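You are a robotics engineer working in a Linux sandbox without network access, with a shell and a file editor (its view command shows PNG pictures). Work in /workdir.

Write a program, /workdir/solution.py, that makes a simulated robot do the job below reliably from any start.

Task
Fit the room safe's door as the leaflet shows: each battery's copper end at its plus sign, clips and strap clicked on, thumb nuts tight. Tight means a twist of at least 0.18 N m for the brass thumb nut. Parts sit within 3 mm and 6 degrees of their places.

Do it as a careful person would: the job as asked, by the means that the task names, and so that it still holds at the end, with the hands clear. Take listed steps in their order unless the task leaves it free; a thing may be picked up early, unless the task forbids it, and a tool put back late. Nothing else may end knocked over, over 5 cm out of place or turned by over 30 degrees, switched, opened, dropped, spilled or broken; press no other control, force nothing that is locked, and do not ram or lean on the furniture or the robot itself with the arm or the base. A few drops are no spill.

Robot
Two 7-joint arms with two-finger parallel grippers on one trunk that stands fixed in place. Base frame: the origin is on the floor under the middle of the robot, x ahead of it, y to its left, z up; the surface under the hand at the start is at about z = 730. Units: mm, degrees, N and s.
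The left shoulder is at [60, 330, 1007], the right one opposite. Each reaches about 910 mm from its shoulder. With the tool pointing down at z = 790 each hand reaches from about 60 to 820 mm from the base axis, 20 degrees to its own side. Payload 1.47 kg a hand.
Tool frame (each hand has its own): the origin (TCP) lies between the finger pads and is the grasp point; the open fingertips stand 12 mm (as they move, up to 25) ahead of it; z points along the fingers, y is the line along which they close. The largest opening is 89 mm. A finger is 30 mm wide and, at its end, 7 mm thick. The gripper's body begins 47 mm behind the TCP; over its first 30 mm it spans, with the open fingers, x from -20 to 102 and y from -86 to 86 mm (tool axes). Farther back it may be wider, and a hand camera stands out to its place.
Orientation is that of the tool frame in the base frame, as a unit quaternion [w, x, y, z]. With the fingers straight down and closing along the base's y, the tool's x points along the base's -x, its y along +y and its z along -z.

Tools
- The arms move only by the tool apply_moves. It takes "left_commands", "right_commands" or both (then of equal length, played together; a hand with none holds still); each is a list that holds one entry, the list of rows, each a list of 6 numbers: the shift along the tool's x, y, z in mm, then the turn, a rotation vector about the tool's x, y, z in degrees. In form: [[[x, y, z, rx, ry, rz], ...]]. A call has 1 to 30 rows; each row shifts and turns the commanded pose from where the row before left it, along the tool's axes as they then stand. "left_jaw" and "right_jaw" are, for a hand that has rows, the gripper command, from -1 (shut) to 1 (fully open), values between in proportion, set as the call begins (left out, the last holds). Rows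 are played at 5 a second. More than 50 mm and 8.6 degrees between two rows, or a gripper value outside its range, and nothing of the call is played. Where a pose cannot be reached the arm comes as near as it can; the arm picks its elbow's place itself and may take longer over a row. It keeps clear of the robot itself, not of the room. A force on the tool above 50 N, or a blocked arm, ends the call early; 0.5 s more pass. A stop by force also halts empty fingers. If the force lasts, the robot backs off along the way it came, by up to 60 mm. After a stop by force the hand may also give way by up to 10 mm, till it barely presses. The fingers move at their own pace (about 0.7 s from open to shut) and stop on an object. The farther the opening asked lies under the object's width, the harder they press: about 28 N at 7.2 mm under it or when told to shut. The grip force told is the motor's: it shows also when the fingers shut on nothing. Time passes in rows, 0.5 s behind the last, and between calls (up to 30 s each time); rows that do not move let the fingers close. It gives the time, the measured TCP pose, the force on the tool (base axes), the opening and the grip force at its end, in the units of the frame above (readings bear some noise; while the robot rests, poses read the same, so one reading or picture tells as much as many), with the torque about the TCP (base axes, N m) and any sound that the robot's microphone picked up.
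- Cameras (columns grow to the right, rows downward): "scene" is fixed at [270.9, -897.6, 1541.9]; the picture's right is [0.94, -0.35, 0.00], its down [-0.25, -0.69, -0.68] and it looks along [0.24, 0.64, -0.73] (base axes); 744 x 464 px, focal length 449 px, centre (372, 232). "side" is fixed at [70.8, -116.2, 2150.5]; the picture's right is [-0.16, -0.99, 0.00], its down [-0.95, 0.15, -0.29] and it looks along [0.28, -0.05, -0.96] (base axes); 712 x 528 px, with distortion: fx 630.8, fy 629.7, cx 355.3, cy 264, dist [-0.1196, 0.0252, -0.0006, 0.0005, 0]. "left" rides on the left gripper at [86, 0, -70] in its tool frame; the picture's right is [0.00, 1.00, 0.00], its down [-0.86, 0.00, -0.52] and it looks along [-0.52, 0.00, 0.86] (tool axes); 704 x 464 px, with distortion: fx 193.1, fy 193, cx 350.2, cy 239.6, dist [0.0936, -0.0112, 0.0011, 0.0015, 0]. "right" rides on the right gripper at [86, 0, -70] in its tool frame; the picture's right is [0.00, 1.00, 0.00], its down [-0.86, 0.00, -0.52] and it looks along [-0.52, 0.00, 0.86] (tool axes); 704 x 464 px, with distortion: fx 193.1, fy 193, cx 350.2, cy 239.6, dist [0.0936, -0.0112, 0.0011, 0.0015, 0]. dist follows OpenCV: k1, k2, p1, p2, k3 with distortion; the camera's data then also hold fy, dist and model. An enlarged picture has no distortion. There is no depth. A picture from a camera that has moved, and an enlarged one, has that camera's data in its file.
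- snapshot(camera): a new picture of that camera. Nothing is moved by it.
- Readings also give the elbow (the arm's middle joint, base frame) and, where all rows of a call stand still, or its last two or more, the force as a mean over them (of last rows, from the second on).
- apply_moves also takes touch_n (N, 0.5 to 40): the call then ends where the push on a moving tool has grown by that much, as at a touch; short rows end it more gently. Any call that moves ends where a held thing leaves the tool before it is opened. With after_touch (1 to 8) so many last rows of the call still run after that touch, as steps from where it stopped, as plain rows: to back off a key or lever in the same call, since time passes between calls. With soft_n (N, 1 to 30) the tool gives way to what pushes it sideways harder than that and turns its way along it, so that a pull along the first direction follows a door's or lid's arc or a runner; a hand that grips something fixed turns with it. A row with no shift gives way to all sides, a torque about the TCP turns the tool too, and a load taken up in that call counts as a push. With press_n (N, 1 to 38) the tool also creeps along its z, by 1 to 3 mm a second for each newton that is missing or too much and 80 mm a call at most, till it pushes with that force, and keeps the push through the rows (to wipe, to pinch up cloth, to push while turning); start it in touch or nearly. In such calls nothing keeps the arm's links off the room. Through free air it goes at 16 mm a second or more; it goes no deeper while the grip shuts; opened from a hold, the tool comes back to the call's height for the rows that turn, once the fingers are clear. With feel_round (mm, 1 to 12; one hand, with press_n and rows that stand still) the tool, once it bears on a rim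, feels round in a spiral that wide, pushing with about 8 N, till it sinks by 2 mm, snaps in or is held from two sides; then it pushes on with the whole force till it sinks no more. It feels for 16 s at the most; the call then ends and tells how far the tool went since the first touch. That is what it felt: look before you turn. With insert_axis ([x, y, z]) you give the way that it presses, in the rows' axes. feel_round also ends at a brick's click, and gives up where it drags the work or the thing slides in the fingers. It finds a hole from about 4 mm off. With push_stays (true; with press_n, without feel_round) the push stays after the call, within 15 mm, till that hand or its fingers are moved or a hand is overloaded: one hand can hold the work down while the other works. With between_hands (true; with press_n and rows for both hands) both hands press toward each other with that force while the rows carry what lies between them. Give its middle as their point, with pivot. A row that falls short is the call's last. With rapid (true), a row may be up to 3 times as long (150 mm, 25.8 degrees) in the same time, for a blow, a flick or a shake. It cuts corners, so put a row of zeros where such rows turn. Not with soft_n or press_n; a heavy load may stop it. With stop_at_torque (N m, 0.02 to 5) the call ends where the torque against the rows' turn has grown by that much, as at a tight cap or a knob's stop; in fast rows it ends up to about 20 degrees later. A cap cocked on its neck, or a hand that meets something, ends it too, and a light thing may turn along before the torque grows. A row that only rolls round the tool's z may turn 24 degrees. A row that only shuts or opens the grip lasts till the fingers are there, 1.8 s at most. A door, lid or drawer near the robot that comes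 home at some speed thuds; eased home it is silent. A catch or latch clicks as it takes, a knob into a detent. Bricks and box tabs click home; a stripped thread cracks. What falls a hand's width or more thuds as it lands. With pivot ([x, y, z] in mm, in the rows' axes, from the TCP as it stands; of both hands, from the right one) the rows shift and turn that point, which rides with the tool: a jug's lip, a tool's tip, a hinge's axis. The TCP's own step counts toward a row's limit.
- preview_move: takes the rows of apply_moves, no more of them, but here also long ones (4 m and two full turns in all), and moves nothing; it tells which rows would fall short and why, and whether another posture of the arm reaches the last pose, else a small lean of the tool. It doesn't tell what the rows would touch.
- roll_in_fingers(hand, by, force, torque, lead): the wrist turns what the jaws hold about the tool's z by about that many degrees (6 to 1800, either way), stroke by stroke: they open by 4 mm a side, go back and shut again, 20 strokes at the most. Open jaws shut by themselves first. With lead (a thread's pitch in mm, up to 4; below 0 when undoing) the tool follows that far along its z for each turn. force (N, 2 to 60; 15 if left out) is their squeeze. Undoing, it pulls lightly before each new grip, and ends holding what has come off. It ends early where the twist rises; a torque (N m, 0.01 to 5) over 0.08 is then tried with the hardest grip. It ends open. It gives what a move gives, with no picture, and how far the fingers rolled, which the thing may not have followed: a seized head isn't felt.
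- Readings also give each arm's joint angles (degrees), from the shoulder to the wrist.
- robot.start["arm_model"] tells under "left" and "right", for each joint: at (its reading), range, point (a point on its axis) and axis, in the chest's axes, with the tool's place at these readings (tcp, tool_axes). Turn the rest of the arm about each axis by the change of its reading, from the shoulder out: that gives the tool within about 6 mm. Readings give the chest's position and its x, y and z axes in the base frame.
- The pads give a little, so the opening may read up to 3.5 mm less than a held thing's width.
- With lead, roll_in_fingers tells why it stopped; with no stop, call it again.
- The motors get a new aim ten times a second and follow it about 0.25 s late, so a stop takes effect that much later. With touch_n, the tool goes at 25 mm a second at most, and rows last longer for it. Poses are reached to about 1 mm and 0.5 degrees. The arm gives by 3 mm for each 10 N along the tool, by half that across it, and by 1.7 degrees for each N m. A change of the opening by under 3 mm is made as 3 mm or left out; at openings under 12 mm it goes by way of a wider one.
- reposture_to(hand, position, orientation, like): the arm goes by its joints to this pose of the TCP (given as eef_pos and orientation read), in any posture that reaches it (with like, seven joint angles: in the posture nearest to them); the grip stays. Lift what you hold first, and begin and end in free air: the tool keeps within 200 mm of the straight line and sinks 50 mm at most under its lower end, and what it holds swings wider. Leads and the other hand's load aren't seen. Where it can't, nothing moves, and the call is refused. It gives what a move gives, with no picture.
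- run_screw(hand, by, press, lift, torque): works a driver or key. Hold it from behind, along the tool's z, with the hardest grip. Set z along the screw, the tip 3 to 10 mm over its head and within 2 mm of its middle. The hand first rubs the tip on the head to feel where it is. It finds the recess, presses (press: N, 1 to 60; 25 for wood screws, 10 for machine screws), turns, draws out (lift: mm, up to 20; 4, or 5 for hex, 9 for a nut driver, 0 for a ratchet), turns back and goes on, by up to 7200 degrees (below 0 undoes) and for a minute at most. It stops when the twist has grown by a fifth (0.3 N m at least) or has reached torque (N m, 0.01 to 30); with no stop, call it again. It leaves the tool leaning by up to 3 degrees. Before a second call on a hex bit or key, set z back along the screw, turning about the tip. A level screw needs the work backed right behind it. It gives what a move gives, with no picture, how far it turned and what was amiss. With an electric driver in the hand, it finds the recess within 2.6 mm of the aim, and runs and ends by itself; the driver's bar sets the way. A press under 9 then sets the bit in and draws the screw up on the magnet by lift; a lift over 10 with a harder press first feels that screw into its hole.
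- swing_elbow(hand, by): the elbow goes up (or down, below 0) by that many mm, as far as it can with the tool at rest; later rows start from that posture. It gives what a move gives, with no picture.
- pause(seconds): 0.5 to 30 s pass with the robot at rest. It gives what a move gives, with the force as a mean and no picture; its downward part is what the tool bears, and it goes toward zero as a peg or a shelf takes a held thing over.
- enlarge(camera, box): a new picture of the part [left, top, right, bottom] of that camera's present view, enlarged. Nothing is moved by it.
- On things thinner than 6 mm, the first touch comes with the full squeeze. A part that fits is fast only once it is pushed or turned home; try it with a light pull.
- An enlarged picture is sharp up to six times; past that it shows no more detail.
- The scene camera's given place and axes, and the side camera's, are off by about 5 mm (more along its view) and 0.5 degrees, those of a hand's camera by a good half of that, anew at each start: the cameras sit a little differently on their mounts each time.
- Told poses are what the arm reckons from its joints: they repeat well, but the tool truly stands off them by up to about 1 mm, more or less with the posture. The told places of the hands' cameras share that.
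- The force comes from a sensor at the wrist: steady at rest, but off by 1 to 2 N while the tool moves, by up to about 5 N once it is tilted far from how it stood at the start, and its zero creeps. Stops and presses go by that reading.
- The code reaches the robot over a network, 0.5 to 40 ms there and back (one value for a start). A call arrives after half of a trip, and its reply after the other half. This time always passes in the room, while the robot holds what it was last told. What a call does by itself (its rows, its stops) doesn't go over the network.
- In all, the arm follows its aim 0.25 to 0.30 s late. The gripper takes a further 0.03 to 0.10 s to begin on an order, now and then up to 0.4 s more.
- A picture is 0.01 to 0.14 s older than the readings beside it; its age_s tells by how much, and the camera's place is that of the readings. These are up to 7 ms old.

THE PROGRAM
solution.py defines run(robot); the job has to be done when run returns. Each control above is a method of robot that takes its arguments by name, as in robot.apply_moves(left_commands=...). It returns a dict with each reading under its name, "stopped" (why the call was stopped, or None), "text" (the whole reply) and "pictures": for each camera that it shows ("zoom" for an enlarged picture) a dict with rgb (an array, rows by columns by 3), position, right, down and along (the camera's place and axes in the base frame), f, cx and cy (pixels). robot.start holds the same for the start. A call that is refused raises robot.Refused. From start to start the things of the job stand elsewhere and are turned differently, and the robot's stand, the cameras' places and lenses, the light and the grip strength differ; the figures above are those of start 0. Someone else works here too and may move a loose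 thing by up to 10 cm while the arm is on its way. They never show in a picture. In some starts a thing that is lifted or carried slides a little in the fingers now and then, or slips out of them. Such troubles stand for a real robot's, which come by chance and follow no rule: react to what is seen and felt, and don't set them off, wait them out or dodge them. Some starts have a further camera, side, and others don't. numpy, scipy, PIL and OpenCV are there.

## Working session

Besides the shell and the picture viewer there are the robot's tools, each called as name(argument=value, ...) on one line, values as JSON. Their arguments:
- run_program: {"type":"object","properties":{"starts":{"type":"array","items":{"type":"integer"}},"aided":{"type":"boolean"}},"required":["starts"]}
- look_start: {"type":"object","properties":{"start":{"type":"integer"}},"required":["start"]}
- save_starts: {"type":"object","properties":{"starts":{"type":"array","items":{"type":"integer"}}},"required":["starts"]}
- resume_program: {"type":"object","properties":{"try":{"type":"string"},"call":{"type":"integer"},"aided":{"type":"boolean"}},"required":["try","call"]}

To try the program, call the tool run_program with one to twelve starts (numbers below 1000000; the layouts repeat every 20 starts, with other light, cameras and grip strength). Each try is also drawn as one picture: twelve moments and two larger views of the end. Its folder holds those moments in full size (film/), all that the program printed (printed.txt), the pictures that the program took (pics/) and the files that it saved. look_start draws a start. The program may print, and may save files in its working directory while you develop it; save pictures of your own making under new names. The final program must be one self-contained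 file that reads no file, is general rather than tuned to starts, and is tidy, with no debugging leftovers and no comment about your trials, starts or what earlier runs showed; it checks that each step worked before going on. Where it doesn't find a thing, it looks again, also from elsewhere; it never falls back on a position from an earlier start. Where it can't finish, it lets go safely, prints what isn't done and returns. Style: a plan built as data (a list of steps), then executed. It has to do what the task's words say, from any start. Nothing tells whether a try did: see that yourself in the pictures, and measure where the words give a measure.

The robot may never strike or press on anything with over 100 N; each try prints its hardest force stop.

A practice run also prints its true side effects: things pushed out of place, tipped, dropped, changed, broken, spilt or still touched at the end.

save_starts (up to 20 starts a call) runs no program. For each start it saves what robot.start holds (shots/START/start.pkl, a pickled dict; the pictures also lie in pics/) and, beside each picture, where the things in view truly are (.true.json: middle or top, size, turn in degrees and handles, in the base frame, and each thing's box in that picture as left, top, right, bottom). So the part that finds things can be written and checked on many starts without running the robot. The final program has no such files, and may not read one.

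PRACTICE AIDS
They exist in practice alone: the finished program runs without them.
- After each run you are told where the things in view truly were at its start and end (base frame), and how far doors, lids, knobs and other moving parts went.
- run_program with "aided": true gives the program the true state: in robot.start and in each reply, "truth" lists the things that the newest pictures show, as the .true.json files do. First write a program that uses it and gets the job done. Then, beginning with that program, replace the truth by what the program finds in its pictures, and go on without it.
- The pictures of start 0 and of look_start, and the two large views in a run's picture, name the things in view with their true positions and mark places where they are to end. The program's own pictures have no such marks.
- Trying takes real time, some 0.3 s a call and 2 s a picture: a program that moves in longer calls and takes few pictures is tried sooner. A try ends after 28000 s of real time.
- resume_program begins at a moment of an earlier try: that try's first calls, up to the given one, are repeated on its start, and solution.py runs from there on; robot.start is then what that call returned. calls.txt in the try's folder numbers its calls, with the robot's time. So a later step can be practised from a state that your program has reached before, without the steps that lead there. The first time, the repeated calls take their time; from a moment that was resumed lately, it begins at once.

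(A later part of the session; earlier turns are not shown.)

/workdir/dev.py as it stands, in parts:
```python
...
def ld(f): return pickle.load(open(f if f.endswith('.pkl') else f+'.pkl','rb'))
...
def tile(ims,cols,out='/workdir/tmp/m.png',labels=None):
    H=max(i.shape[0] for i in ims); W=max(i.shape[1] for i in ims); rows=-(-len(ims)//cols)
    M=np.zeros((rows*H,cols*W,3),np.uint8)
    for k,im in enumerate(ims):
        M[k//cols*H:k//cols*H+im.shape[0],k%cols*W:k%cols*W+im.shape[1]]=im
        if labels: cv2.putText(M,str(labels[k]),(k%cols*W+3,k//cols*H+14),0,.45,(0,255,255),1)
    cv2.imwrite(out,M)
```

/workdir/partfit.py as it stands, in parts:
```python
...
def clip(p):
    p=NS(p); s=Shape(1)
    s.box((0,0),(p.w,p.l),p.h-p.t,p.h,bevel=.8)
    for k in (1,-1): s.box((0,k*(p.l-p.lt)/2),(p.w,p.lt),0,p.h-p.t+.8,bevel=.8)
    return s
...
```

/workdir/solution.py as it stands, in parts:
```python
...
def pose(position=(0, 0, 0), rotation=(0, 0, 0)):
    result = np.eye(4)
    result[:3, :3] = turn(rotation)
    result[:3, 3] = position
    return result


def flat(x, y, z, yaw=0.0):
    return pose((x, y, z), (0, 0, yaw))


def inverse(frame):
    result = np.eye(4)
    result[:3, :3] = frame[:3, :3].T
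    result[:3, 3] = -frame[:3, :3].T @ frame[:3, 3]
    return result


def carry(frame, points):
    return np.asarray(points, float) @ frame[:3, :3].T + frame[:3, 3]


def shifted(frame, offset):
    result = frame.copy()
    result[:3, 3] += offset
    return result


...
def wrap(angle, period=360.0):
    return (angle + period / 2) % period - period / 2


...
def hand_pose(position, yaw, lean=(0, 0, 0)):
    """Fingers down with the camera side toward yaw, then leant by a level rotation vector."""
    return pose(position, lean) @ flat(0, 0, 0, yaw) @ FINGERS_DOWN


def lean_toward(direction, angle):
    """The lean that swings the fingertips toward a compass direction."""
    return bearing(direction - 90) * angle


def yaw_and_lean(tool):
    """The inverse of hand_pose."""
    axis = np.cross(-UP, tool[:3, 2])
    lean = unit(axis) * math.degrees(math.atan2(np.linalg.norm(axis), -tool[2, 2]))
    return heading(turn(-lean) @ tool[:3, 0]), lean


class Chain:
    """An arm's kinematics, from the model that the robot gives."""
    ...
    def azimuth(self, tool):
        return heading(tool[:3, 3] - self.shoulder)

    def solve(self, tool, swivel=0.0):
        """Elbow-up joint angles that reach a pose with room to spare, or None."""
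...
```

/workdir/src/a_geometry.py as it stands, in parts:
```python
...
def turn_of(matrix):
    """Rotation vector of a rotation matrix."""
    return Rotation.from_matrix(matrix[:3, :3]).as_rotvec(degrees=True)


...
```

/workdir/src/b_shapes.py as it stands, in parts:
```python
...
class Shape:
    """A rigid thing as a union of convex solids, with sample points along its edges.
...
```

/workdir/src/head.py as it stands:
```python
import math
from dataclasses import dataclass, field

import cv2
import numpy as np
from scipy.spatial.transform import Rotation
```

View /workdir/tmp/m.png

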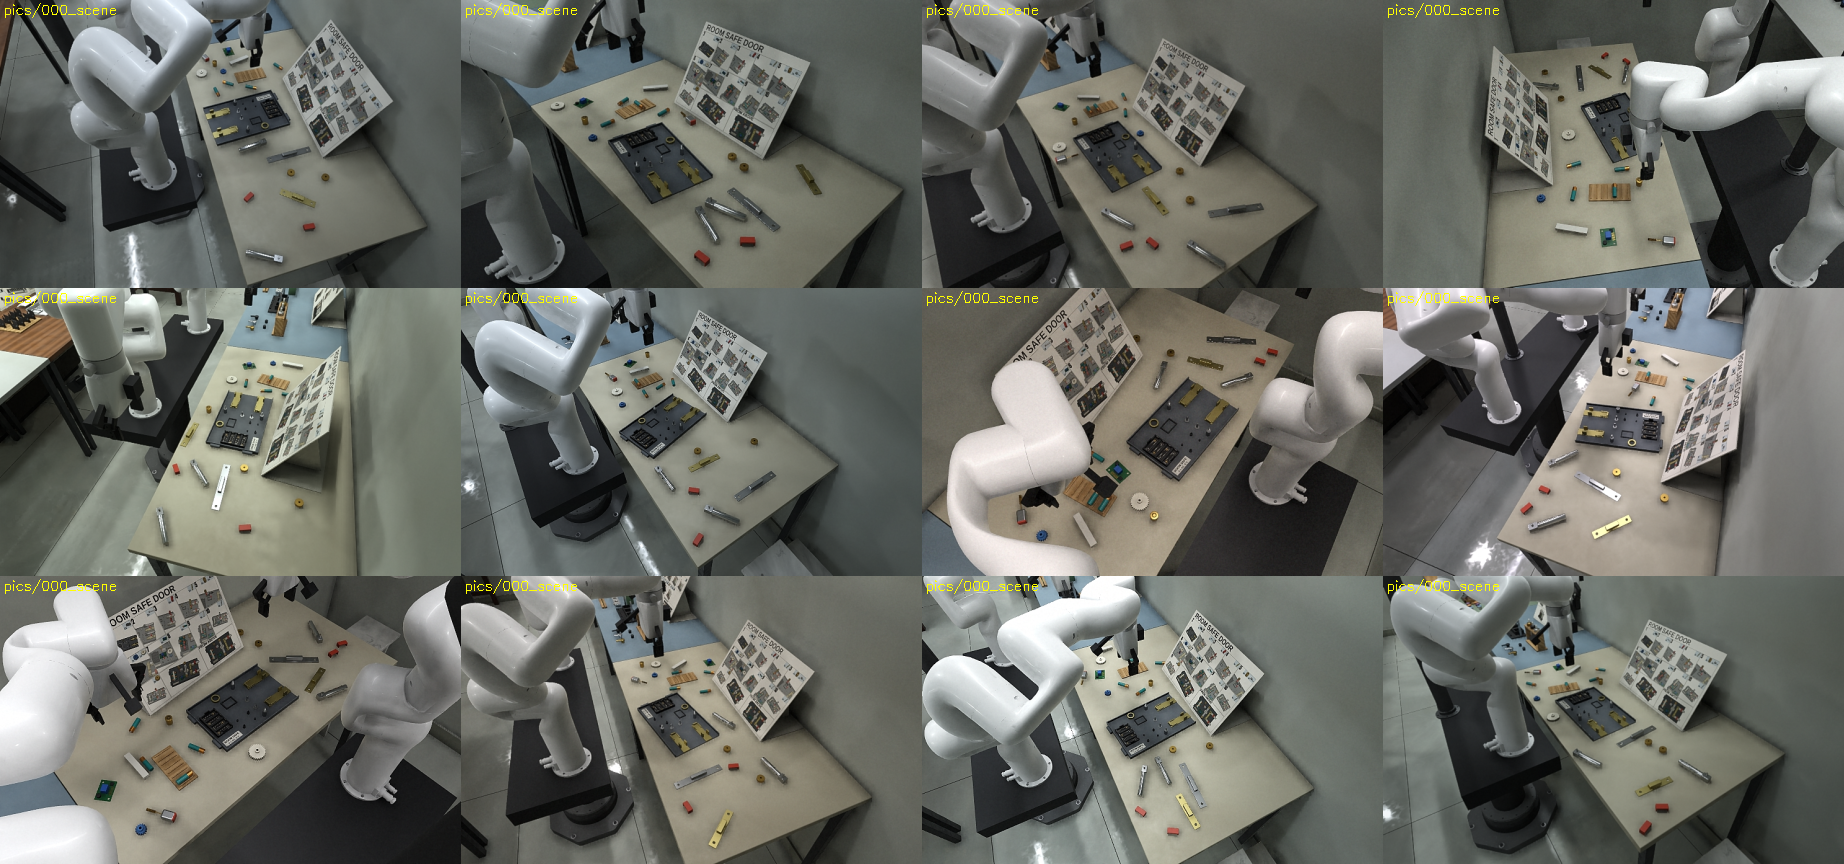

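```bash
cd /workdir && python -c "
from dev import *
P=ld('tmp/parts.pkl')
for k,v in P[0].items():
    p=v[0] if isinstance(v,tuple) else v
    print(k,{a:round(float(b),2) for a,b in p.items()}, (v[1][:3,3],turn_of(v[1])[2].round(1)) if isinstance(v,tuple) else '')
print(P[1:])
s=ld('shots/0/start.pkl'); print(s.keys()); print({k:(v if k!='rgb' else v.shape) for k,v in s['pictures']['right'].items()}); print(s['arm_model']['right'])
d=ld('runs/006_start0/grip0'); print({k:(v if k!='rgb' else v.shape) for k,v in d.items()})
for i in range(20):
    s=ld(f'shots/{i}/start.pkl'); p=s['pictures']; print(i,s['left_eef_pos'],s['right_eef_pos'],p['right']['f'],p['left']['f'],p['right']['rgb'].shape,'side' in p)
print(ld('runs/006_start0/grip1_r'))
"; cat runs/006_start0/calls.txt | head -20
```

```text
board {'l': 57.41, 'w': 43.54, 't': 1.48, 'rx': 0.01, 'ry': -0.23, 'rl': 19.65, 'rw': 15.23, 'h': 17.87, 'cx': -18.75, 'cy': 11.85, 'cr': 5.89, 'cz': 8.84, 'qx': 19.25, 'qy': -10.36, 'q': 10.95, 'qz': 3.19, 'hx': 21.84, 'hy': 14.87, 'hr': 2.73} (array([523.43, 223.68, 729.81]), np.float64(67.6))
bar {'x0': -54.0, 'hl': 24.65, 'hw': 17.79, 'hz': 17.73, 'px': -41.71, 'pr': 2.81, 'pz': 30.38, 'r': 8.28, 'x1': 54.47, 'az': 8.11} (array([ 433.54, -425.66,  729.93]), np.float64(64.5))
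clip {'w': 15.9, 'l': 33.54, 'h': 15.01, 't': 0.28, 'lt': 0.31} (array([ 435.52, -539.76,  729.88]), np.float64(1.1))
yoke {'w': 21.81, 'l': 119.71, 't': 3.31, 'rw': 12.63, 'rl': 39.75, 'h': 17.8, 'hy': 47.93, 'hr': 4.04} (array([ 807.92, -482.09,  730.01]), np.float64(-15.3))
bridge {'w': 23.29, 'l': 167.71, 't': 5.1, 'rw': 9.56, 'rl': 55.51, 'h': 18.89, 'hy': 71.71, 'hr': 3.89} (array([ 586.71, -561.16,  729.53]), np.float64(66.7))
barrel {'r': 9.95, 'R': 10.91, 'z1': 20.44, 'h': 25.32, 'r1': 5.94, 'r2': 3.68} (array([451.83, -67.  , 730.2 ]), np.float64(0.3))
nut {'r': 12.58, 'h': 13.55, 'hr': 3.21} (array([ 495.39, -458.95,  730.03]), np.float64(-2.0))
sgear {'root': 11.45, 'tip': 14.02, 'wr': 2.99, 'wt': 1.24, 't': 9.82, 'r': 6.64, 'h': 16.9, 'hr': 3.27} (array([510.17,   0.42, 729.99]), np.float64(13.0))
lgear {'root': 22.2, 'tip': 24.86, 'wr': 2.91, 'wt': 1.44, 't': 9.62, 'r': 6.69, 'h': 16.63, 'hr': 3.23} (array([415.06,  86.16, 729.98]), np.float64(-28.2))
motor {'x0': -39.0, 'x1': -4.07, 'w': 22.11, 'h': 19.24, 'b': 3.0, 'cx': -35.16, 'az': 9.96, 'sr': 1.15, 'w0': 13.98, 'w1': 38.32, 'wr': 3.84} (array([435.4 , 173.91, 730.05]), np.float64(-50.1))
batt {'r': 6.9, 'x0': -25.0, 'x1': 23.23, 'bx': 8.48, 'nr': 2.78, 'x2': 24.58} (array([507.75,  99.84, 729.84]), np.float64(-2.8))
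strap {'w': 19.62, 'l': 94.81, 'h': 13.17, 't': 2.85, 'lt': 3.06} (array([677.43, 202.91, 729.99]), np.float64(38.8))
(array([[ 1.  ,  0.  ,  0.  ,  0.17],
       [-0.  ,  1.  , -0.  ,  1.18],
       [-0.  ,  0.  ,  1.  , -0.81],
       [ 0.  ,  0.  ,  0.  ,  1.  ]]), array([[ 1.  ,  0.  , -0.  ,  1.3 ],
       [-0.  ,  1.  ,  0.  , -3.01],
       [ 0.  , -0.  ,  1.  , -0.31],
       [ 0.  ,  0.  ,  0.  ,  1.  ]]))
dict_keys(['stopped', 'text', 'time', 'left_eef_pos', 'left_orientation', 'left_contact_force', 'left_wrist_torque', 'left_width', 'left_grip_force', 'left_joint angles', 'left_elbow', 'right_eef_pos', 'right_orientation', 'right_contact_force', 'right_wrist_torque', 'right_width', 'right_grip_force', 'right_joint angles', 'right_elbow', 'chest position', 'chest axes', 'pictures', 'arm_model'])
{'position': array([ 353.4, -143.5, 1056.5]), 'right': array([-0.,  1., -0.]), 'down': array([0.86, 0.  , 0.52]), 'along': array([ 0.52,  0.  , -0.86]), 'f': 193.1, 'cx': 350.2, 'cy': 239.6, 'fy': 193.0, 'dist': array([ 0.09, -0.01,  0.  ,  0.  ,  0.  ]), 'model': 'radial', 'age_s': 0.052, 'rgb': (464, 704, 3)}
{'at': [76.32, -14.12, -46.32, 123.63, -11.14, 66.68, -144.76], 'range': [[-175.0, 175.0], [-116.0, 118.0], [-175.0, 175.0], [-3.0, 181.0], [-175.0, 175.0], [-95.0, 178.0], [-175.0, 175.0]], 'point': [[60.0, -330.0, 0.0], [60.0, -330.0, 0.0], [43.1, -399.4, 284.1], [88.3, -374.3, 293.0], [378.0, -187.2, 226.9], [378.0, -187.2, 226.9], [440.0, -143.3, 129.8]], 'axis': [[0.0, 0.0, 1.0], [-0.9716, 0.2365, 0.0], [-0.0577, -0.237, 0.9698], [-0.5052, 0.8448, 0.1764], [0.7489, 0.5307, -0.3968], [-0.5785, 0.8157, -0.0009], [-0.0004, -0.0013, -1.0]], 'slides': [False, False, False, False, False, False, False], 'tcp': [439.9, -143.5, -20.0], 'tool_axes': [[-1.0, -0.0019, 0.0004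], [-0.0019, 1.0, -0.0013], [-0.0004, -0.0013, -1.0]]}
{'position': array([400.4, 206.8, 928.3]), 'right': array([1., 0., 0.]), 'down': array([-0.  , -0.15,  0.99]), 'along': array([ 0.  , -0.99, -0.15]), 'f': 490.4, 'cx': 354.4, 'cy': 233.2, 'age_s': 0.047, 'rgb': (461, 704, 3), 'tool': array([[ -0.  ,   1.  ,   0.  , 400.5 ],
       [  0.64,   0.  ,  -0.77,  98.4 ],
       [ -0.77,   0.  ,  -0.64, 950.2 ],
       [  0.  ,   0.  ,   0.  ,   1.  ]]), 'hand': 'left', 'width': 88.7}
0 [427.3, 175.5, 1038.3] [440.0, -143.5, 986.9] 193.1 193.1 (464, 704, 3) True
1 [436.5, 242.8, 1051.6] [435.1, -157.2, 1036.4] 193.1 193.1 (464, 704, 3) True
2 [437.9, 149.7, 986.4] [425.1, -183.4, 1071.0] 193.1 193.1 (464, 704, 3) True
3 [460.0, 50.0, 1021.6] [400.3, -233.3, 1075.7] 193.1 193.1 (464, 704, 3) True
4 [432.6, 164.9, 1010.9] [432.2, -164.1, 1059.6] 193.1 193.1 (464, 704, 3) True
5 [448.4, 114.7, 1005.9] [287.8, -659.4, 1021.6] 193.1 193.1 (464, 704, 3) True
6 [451.1, 101.0, 996.9] [583.4, -321.6, 984.2] 193.1 193.1 (464, 704, 3) True
7 [388.5, 51.4, 1054.5] [252.0, -681.6, 1058.8] 193.1 193.1 (464, 704, 3) True
8 [451.4, 103.1, 991.9] [390.7, -248.1, 1075.7] 193.1 193.1 (464, 704, 3) True
9 [420.2, 194.0, 1062.2] [452.4, -98.3, 1000.3] 193.1 193.1 (464, 704, 3) True
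10 [383.1, 81.9, 1062.8] [541.9, -297.2, 1017.5] 193.1 193.1 (464, 704, 3) True
11 [390.4, 32.3, 1075.4] [217.4, -698.0, 1075.6] 193.1 193.1 (464, 704, 3) True
12 [568.6, 169.4, 964.8] [434.0, -161.1, 1014.4] 193.1 193.1 (464, 704, 3) True
13 [434.3, 159.9, 1008.7] [461.9, -211.2, 994.3] 193.1 193.1 (464, 704, 3) True
14 [506.4, 79.3, 988.1] [476.4, -392.7, 1041.2] 193.1 193.1 (464, 704, 3) True
15 [518.7, 197.8, 985.2] [403.1, -227.5, 1049.6] 193.1 193.1 (464, 704, 3) True
16 [387.8, 53.7, 1052.1] [494.9, -360.1, 974.1] 193.1 193.1 (464, 704, 3) True
17 [372.5, 120.0, 1067.9] [468.1, -238.5, 1004.8] 193.1 193.1 (464, 704, 3) True
18 [459.3, 272.0, 1016.3] [438.9, -146.1, 1046.5] 193.1 193.1 (464, 704, 3) True
19 [463.1, -5.5, 1066.6] [305.7, -244.7, 964.7] 193.1 193.1 (464, 704, 3) True
(array([[   1. ,   -0. ,    0. ,  400.3],
       [  -0. ,   -1. ,   -0. , -150. ],
       [   0. ,   -0. ,   -1. ,  899.5],
       [   0. ,    0. ,    0. ,    1. ]]), 26.4)
1 3.7 s reposture_to
2 7.4 s reposture_to
3 8.9 s apply_moves
4 9.0 s enlarge
5 9.9 s apply_moves
6 10.0 s enlarge
7 10.9 s apply_moves
8 11.0 s enlarge
9 14.1 s apply_moves
10 14.2 s enlarge
11 15.1 s apply_moves
12 15.2 s enlarge
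13 16.9 s apply_moves
14 16.9 s enlarge
15 19.1 s apply_moves
16 19.1 s enlarge
17 20.1 s apply_moves
18 20.1 s enlarge
19 25.3 s apply_moves
20 25.3 s enlarge
```

```bash
cd /workdir && cat > src/c_models.py <<'EOF'


# ---------------------------------------------------------------- the hand

CAMERA_IN_TOOL = pose((86.2, 0, -69.45), (0, -31.12, 0)) @ flat(0, 0, 0, 90)


def fingertip(width):
    """How far the fingertips stand ahead of the TCP at an opening."""
    return math.sqrt(56.5 ** 2 - (width / 2 - 8.5) ** 2) - 31.2


def fingers(width):
    shape, tip = Shape(5), fingertip(width)
    for side in (1, -1):
        shape.box((0, side * (width / 2 + 3.65)), (30, 7.3), tip - 40, tip, weight=0)
        shape.box((0, side * (width / 2 + 7)), (17, 14), tip - 40, tip - 11.5, weight=0)
        shape.box((0, side * (width / 2 + 19)), (36, 38), -50, tip - 36, weight=0)
    return shape
EOF
cat > src/e_arm.py <<'EOF'


# ---------------------------------------------------------------- arms

class Arm:
    """One arm with its gripper and its camera."""

    def __init__(self, robot, name):
        self.robot, self.name = robot, name
        self.reading = robot.start
        chest = pose(robot.start["chest position"])
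        chest[:3, :3] = np.array(robot.start["chest axes"]).T
        self.chain = Chain(robot.start["arm_model"][name], chest)
        self.lens = robot.start["pictures"][name]
        self.mount = np.eye(4)
        self.aim = self.measured()

    def read(self, key):
        return self.reading[f"{self.name}_{key}"]

    def measured(self):
        w, x, y, z = self.read("orientation")
        tool = pose(self.read("eef_pos"))
        tool[:3, :3] = Rotation.from_quat([x, y, z, w]).as_matrix()
        return tool

    def play(self, rows, **options):
        """Play rows; returns why they were stopped, or None."""
        self.reading = self.robot.apply_moves(**{f"{self.name}_commands": [rows]}, **options)
        if self.reading["stopped"]:
            self.aim = self.measured()
        return self.reading["stopped"]

    def between(self, start, goal, step):
        """Poses along a straight way, turning the way that the wrist's range allows."""
        (yaw, lean), (last_yaw, last_lean) = yaw_and_lean(start), yaw_and_lean(goal)
        swing = wrap(self.chain.azimuth(goal) - self.chain.azimuth(start))
        twist = (swing + wrap(last_yaw - self.chain.azimuth(goal))
                 - wrap(yaw - self.chain.azimuth(start)))
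        count = math.ceil(max(np.linalg.norm(goal[:3, 3] - start[:3, 3]) / step,
                              math.hypot(twist, np.linalg.norm(last_lean - lean)) / 8.2, 1))
        return [hand_pose(start[:3, 3] * (1 - t) + goal[:3, 3] * t, yaw + twist * t,
                          lean * (1 - t) + last_lean * t) for t in np.arange(1, count + 1) / count]

    def move(self, *goals, step=48.0, width=None, **options):
        """Go through poses in straight lines; returns why the arm stopped short, or None."""
        rows = []
        for goal in goals:
            for there in self.between(self.aim, goal, step):
                change = inverse(self.aim) @ there
                rows.append([*change[:3, 3].tolist(), *turn_of(change).tolist()])
                self.aim = there
        if width is not None:
            options[f"{self.name}_jaw"] = float(np.clip(width / 44.5 - 1, -1, 1))
        for first in range(0, len(rows), 30):
            if self.play(rows[first:first + 30], **options):
                return self.reading["stopped"]
        return None

    def set_width(self, width):
        self.move(self.aim, width=width)

    def reposture(self, goal):
        """Go to a pose in free air by the joints, with the elbow up."""
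        x, y, z, w = Rotation.from_matrix(goal[:3, :3]).as_quat().tolist()
        self.reading = self.robot.reposture_to(
            hand=self.name, position=goal[:3, 3].tolist(), orientation=[w, x, y, z],
            like=self.chain.solve(goal).tolist())
        self.aim = self.measured() if self.reading["stopped"] else goal

    def enlarge(self, box):
        data = self.robot.enlarge(camera=self.name, box=[int(b) for b in box])["pictures"]["zoom"]
        return data
EOF
cat > build.py <<'EOF'
# build.py extra.py -> solution.py = src/* + extra
import glob,sys
s=open('/workdir/src/head.py').read()+''.join(open(f).read() for f in sorted(glob.glob('/workdir/src/[a-z]_*.py')))
for f in sys.argv[1:]: s+='\n\n'+open(f).read()
open('/workdir/solution.py','w').write(s)
EOF
cat > x_collect.py <<'EOF'
import pickle
def looking(eye, yaw, pitch):
    tool = hand_pose((0,0,0), yaw, lean_toward(yaw, pitch + 12))
    return shifted(tool, np.array(eye) - carry(tool, CAMERA_IN_TOOL[:3,3]))
def run(robot):
    A={h:Arm(robot,h) for h in ('left','right')}
    out={}
    def shot(a,name,box):
        d=dict(a.enlarge(box)); d['tool']=a.measured(); d['hand']=a.name; d['width']=a.read('width'); d['joints']=a.read('joint angles'); out[name]=d
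        print(name,d['rgb'].shape,d['f'],d['joints'],a.reading['stopped'],a.reading['time'])
    B=[350-176,56,350+176,288]
    for h,ys in (('left',[170]),('right',[-620,-250])):
        a=A[h]
        for i,y in enumerate(ys):
            for j,(x,p) in enumerate([(400,0),(560,20)][::-1 if i else 1]):
                T=looking((x,y,1190),0,p)
                if i==0 and j==0: a.reposture(T)
                else: a.move(T)
                shot(a,f's{y}_{x}',B)
        shot(a,h+'_f89',[240,270,460,360])
        a.set_width(50); shot(a,h+'_f50',[280,260,420,352])
        a.set_width(20); shot(a,h+'_f20',[300,260,400,352])
        if h=='left':
            a.move(hand_pose((380,480,1100),20))
    pickle.dump(out,open('data.pkl','wb'))
EOF
python build.py x_collect.py && python -c "
from dev import *
print(CAMERA_IN_TOOL)"
```

```text
[[  0.    -0.86  -0.52  86.2 ]
 [  1.     0.     0.     0.  ]
 [  0.    -0.52   0.86 -69.45]
 [  0.     0.     0.     1.  ]]
```

run_program(starts=[0])

```text
start 0: the program ran to its end; ended at 23 s after 23 calls; force stops 0; side effects: none; picture: runs/007_start0/film.png
truly, at the start (base frame, mm): safe door middle [603.0, -200.0, 750.0], turned 95.0 degrees; locking bar middle [407.0, -270.0, 745.0], turned -63.0 degrees; locking bar middle [434.0, -426.0, 745.0], turned 65.0 degrees; yoke middle [809.0, -483.0, 738.0], turned -15.0 degrees; large gear middle [415.0, 87.0, 738.0], turned -26.0 degrees; small gear middle [510.0, 1.0, 738.0], turned 5.0 degrees; worm motor middle [435.0, 175.0, 740.0], turned -50.0 degrees; circuit board middle [524.0, 225.0, 739.0], turned 68.0 degrees; key barrel middle [452.0, -67.0, 743.0], turned 34.0 degrees; double-a battery middle [604.0, 15.0, 743.0], turned -87.0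 degrees; double-a battery middle [637.0, 17.0, 743.0], turned -87.0 degrees; double-a battery middle [508.0, 101.0, 737.0], turned -3.0 degrees; double-a battery middle [745.0, 127.0, 737.0], turned -19.0 degrees; gear bridge middle [587.0, -561.0, 738.0], turned 67.0 degrees; guide clip middle [436.0, -540.0, 737.0], turned 1.0 degrees; guide clip middle [523.0, -659.0, 737.0], turned -106.0 degrees
truly, at the end (base frame, mm): safe door middle [603.0, -200.0, 750.0], turned 95.0 degrees; locking bar middle [407.0, -270.0, 745.0], turned -63.0 degrees; locking bar middle [434.0, -426.0, 745.0], turned 65.0 degrees; yoke middle [809.0, -483.0, 738.0], turned -15.0 degrees; large gear middle [415.0, 87.0, 738.0], turned -26.0 degrees; small gear middle [510.0, 1.0, 738.0], turned 5.0 degrees; worm motor middle [435.0, 175.0, 740.0], turned -50.0 degrees; circuit board middle [524.0, 225.0, 739.0], turned 68.0 degrees; key barrel middle [452.0, -67.0, 743.0], turned 34.0 degrees; double-a battery middle [604.0, 15.0, 743.0], turned -87.0 degrees; double-a battery middle [637.0, 17.0, 743.0], turned -87.0 degrees; double-a battery middle [508.0, 101.0, 737.0], turned -3.0 degrees; double-a battery middle [745.0, 127.0, 737.0], turned -19.0 degrees; gear bridge middle [587.0, -561.0, 738.0], turned 67.0 degrees; guide clip middle [436.0, -540.0, 737.0], turned 1.0 degrees; guide clip middle [523.0, -659.0, 737.0], turned -106.0 degrees
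s170_400 (461, 704, 3) 403.3 [34.3, -39.9, 1.1, 131.7, -6.4, 78.5, 35.9] None 4.5
s170_560 (461, 704, 3) 403.3 [26.0, -18.9, -2.6, 128.0, -19.3, 42.8, 34.4] None 6.1
left_f89 (461, 704, 3) 636.4 [26.0, -18.9, -2.6, 128.0, -19.3, 42.8, 34.4] None 6.1
left_f50 (461, 704, 3) 984.1 [25.9, -18.9, -2.6, 128.0, -19.3, 42.8, 34.4] None 7.3
left_f20 (461, 704, 3) 1001.0 [25.9, -18.9, -2.6, 128.0, -19.3, 42.8, 34.4] None 8.5
s-620_400 (461, 704, 3) 403.3 [-52.7, -22.1, 0.0, 118.7, 10.0, 76.2, -54.6] None 13.9
s-620_560 (461, 704, 3) 403.3 [-42.9, -5.7, 4.5, 113.8, 26.5, 49.0, -51.9] None 15.5
s-250_560 (461, 704, 3) 403.3 [-34.5, -32.2, 39.2, 132.6, 24.9, 42.5, -8.1] None 18.5
s-250_400 (461, 704, 3) 403.3 [-24.6, -55.3, 24.1, 135.0, 21.3, 85.4, -7.6] None 20.9
right_f89 (461, 704, 3) 636.4 [-24.6, -55.3, 24.1, 135.0, 21.3, 85.4, -7.6] None 20.9
right_f50 (461, 704, 3) 984.1 [-24.6, -55.3, 24.1, 135.1, 21.3, 85.4, -7.6] None 22.1
right_f20 (461, 704, 3) 1001.0 [-24.6, -55.3, 24.1, 135.1, 21.3, 85.4, -7.6] None 23.1
```

```bash
cd /workdir && python -c "
from dev import *
D=ld('runs/007_start0/data.pkl')
tile([d['rgb'][:,:,::-1] for d in D.values()],3,labels=list(D))"
```

```text
(no output)
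```

View /workdir/tmp/m.png

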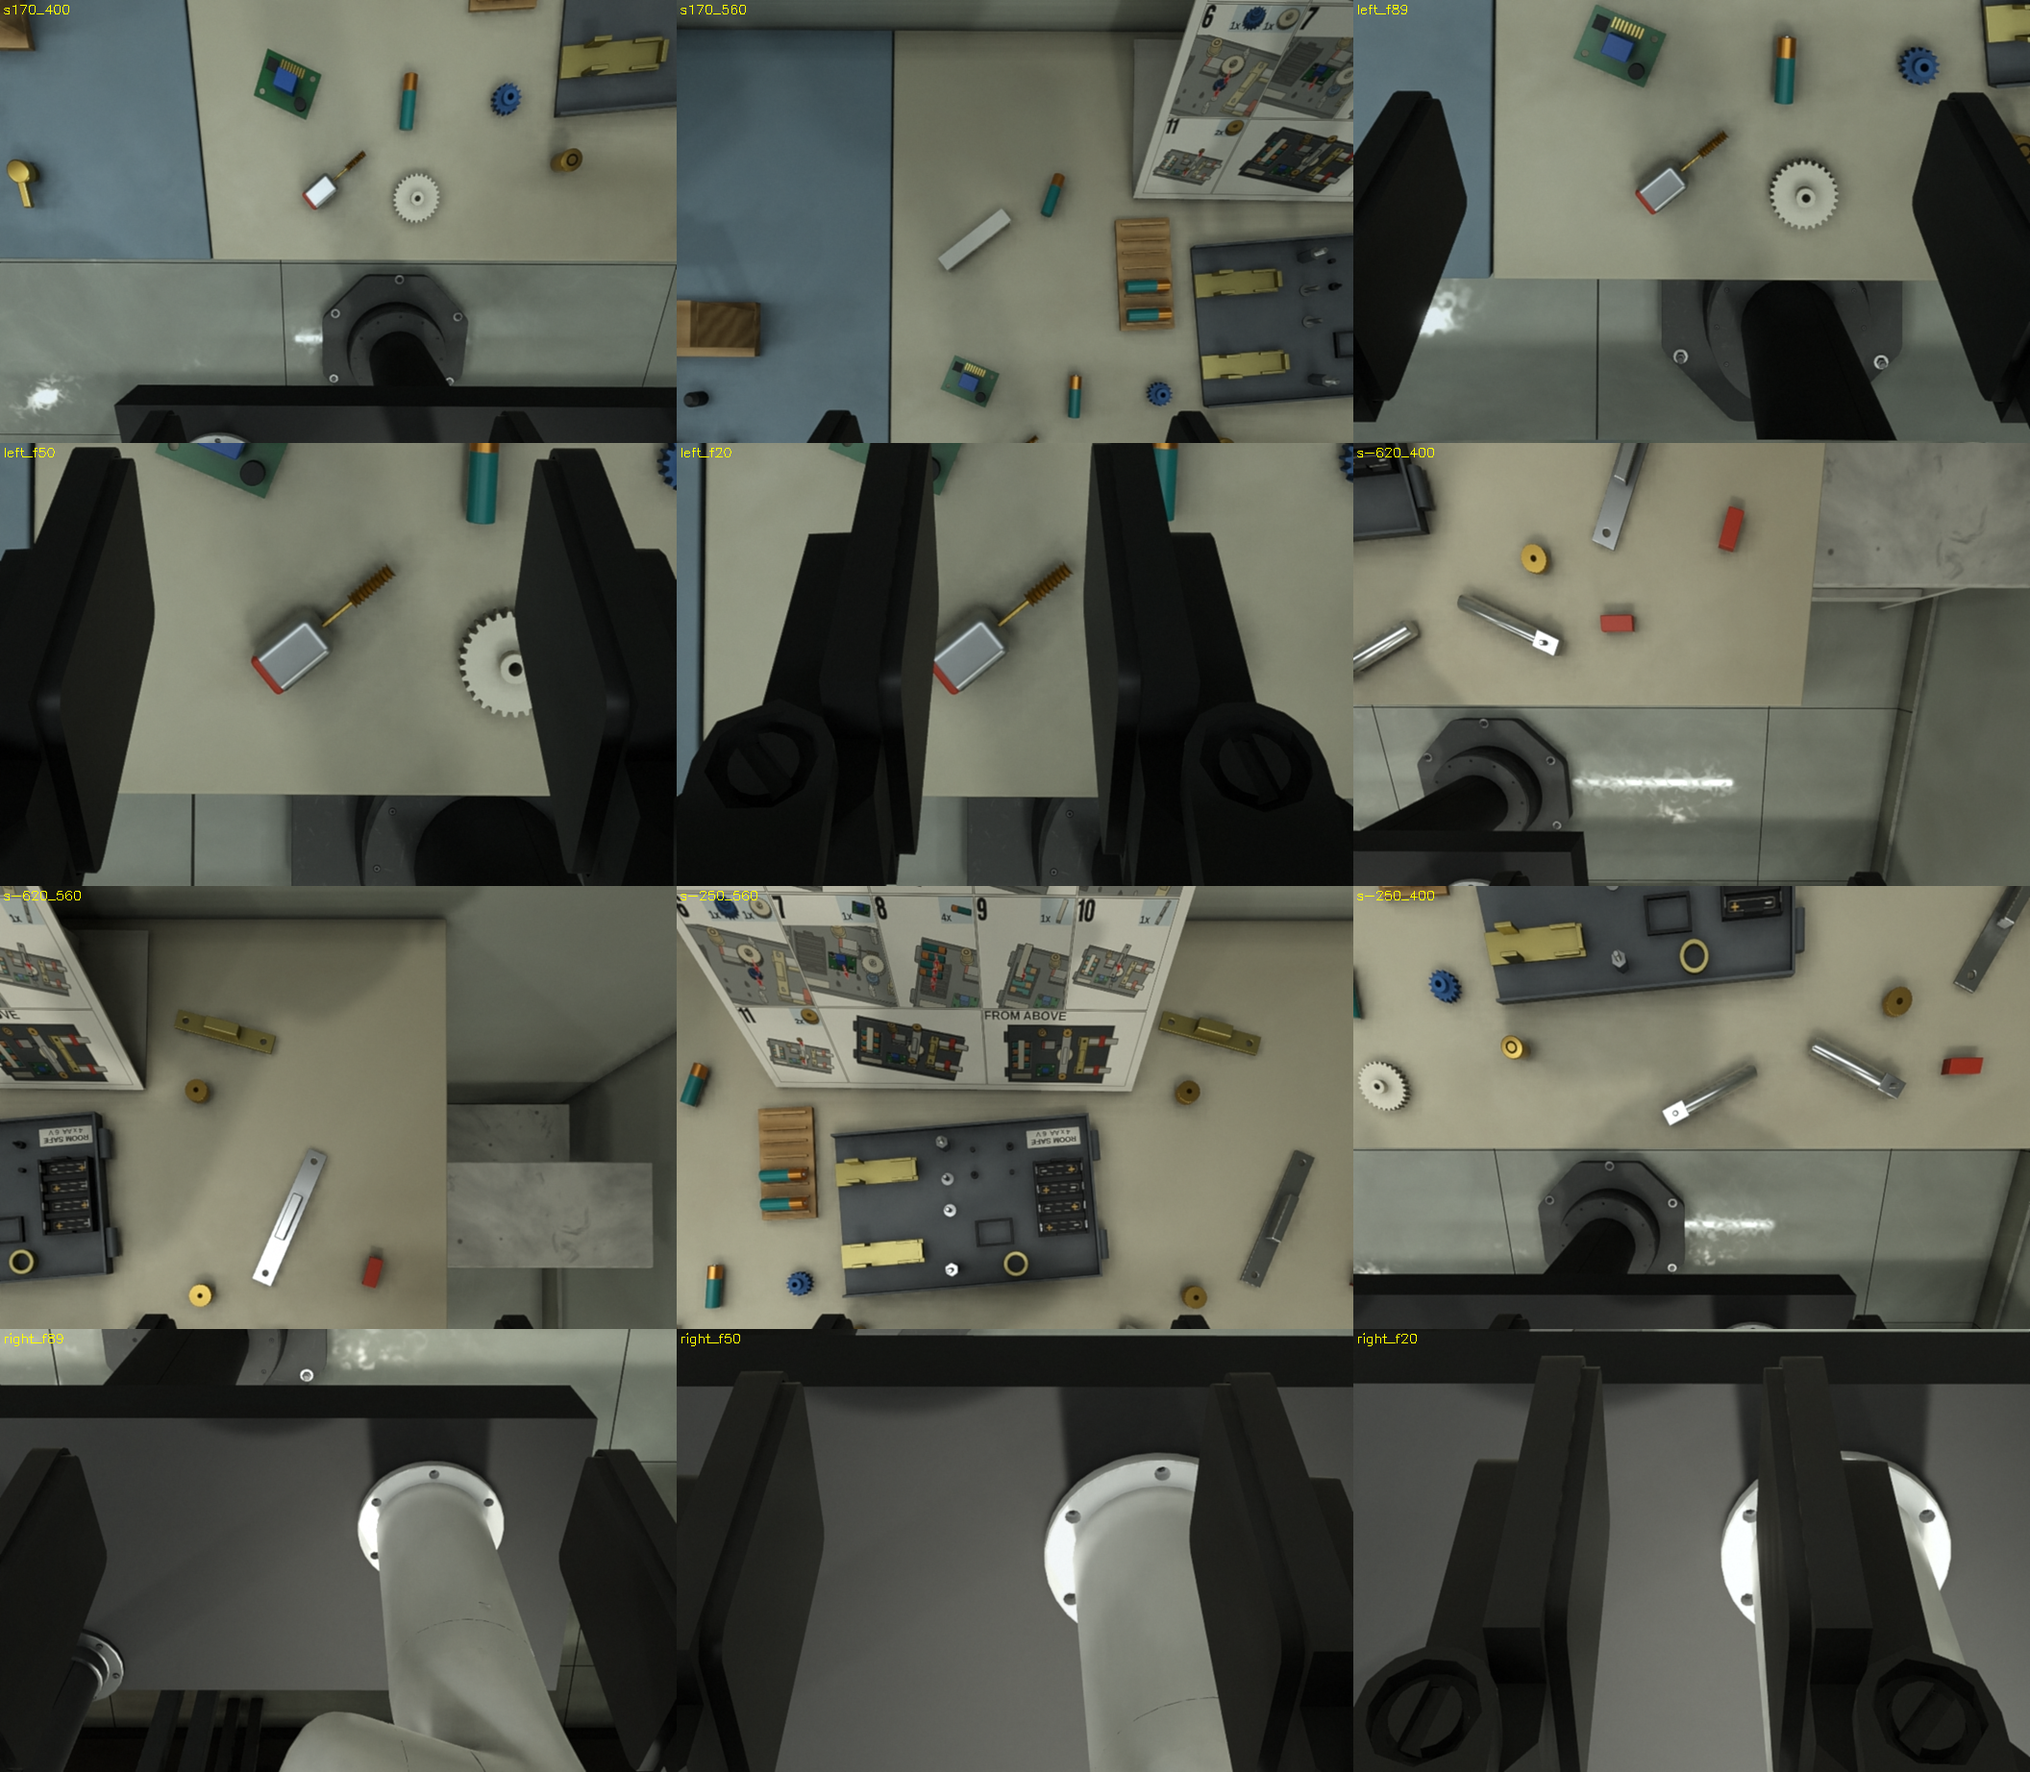

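```bash
cd /workdir && cat > x_collect.py <<'EOF'
import pickle
def looking(eye, yaw, pitch):
    tool = hand_pose((0,0,0), yaw, lean_toward(yaw, pitch + 12))
    return shifted(tool, np.array(eye) - carry(tool, CAMERA_IN_TOOL[:3,3]))
def run(robot):
    A={h:Arm(robot,h) for h in ('left','right')}
    out={}
    def shot(a,name,box):
        d=dict(a.enlarge(box)); d['tool']=a.measured(); d['hand']=a.name; d['width']=a.read('width'); d['joints']=a.read('joint angles'); out[name]=d
        if a.reading['stopped']: print(name,a.reading['stopped'])
    B=[350-176,50,350+176,282]
    for h,ys in (('left',[150]),('right',[-600,-230])):
        a=A[h]
        for i,y in enumerate(ys):
            for j,(x,p) in enumerate([(570,19),(450,0)][::-1 if i else 1]):
                T=looking((x,y,1190),0,p)
                if i==0 and j==0: a.reposture(T)
                else: a.move(T)
                shot(a,f's{y}_{x}',B)
                if i==0 and j==0:
                    shot(a,h+'_f89',[240,260,460,370])
                    a.set_width(20); shot(a,h+'_f20',[290,250,410,330])
                    a.set_width(50); shot(a,h+'_f50',[275,250,425,350])
                    a.set_width(89)
        if h=='left':
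            a.move(hand_pose((380,480,1100),20))
    pickle.dump(out,open('data.pkl','wb'))
EOF
python build.py x_collect.py
```

```text
(no output)
```

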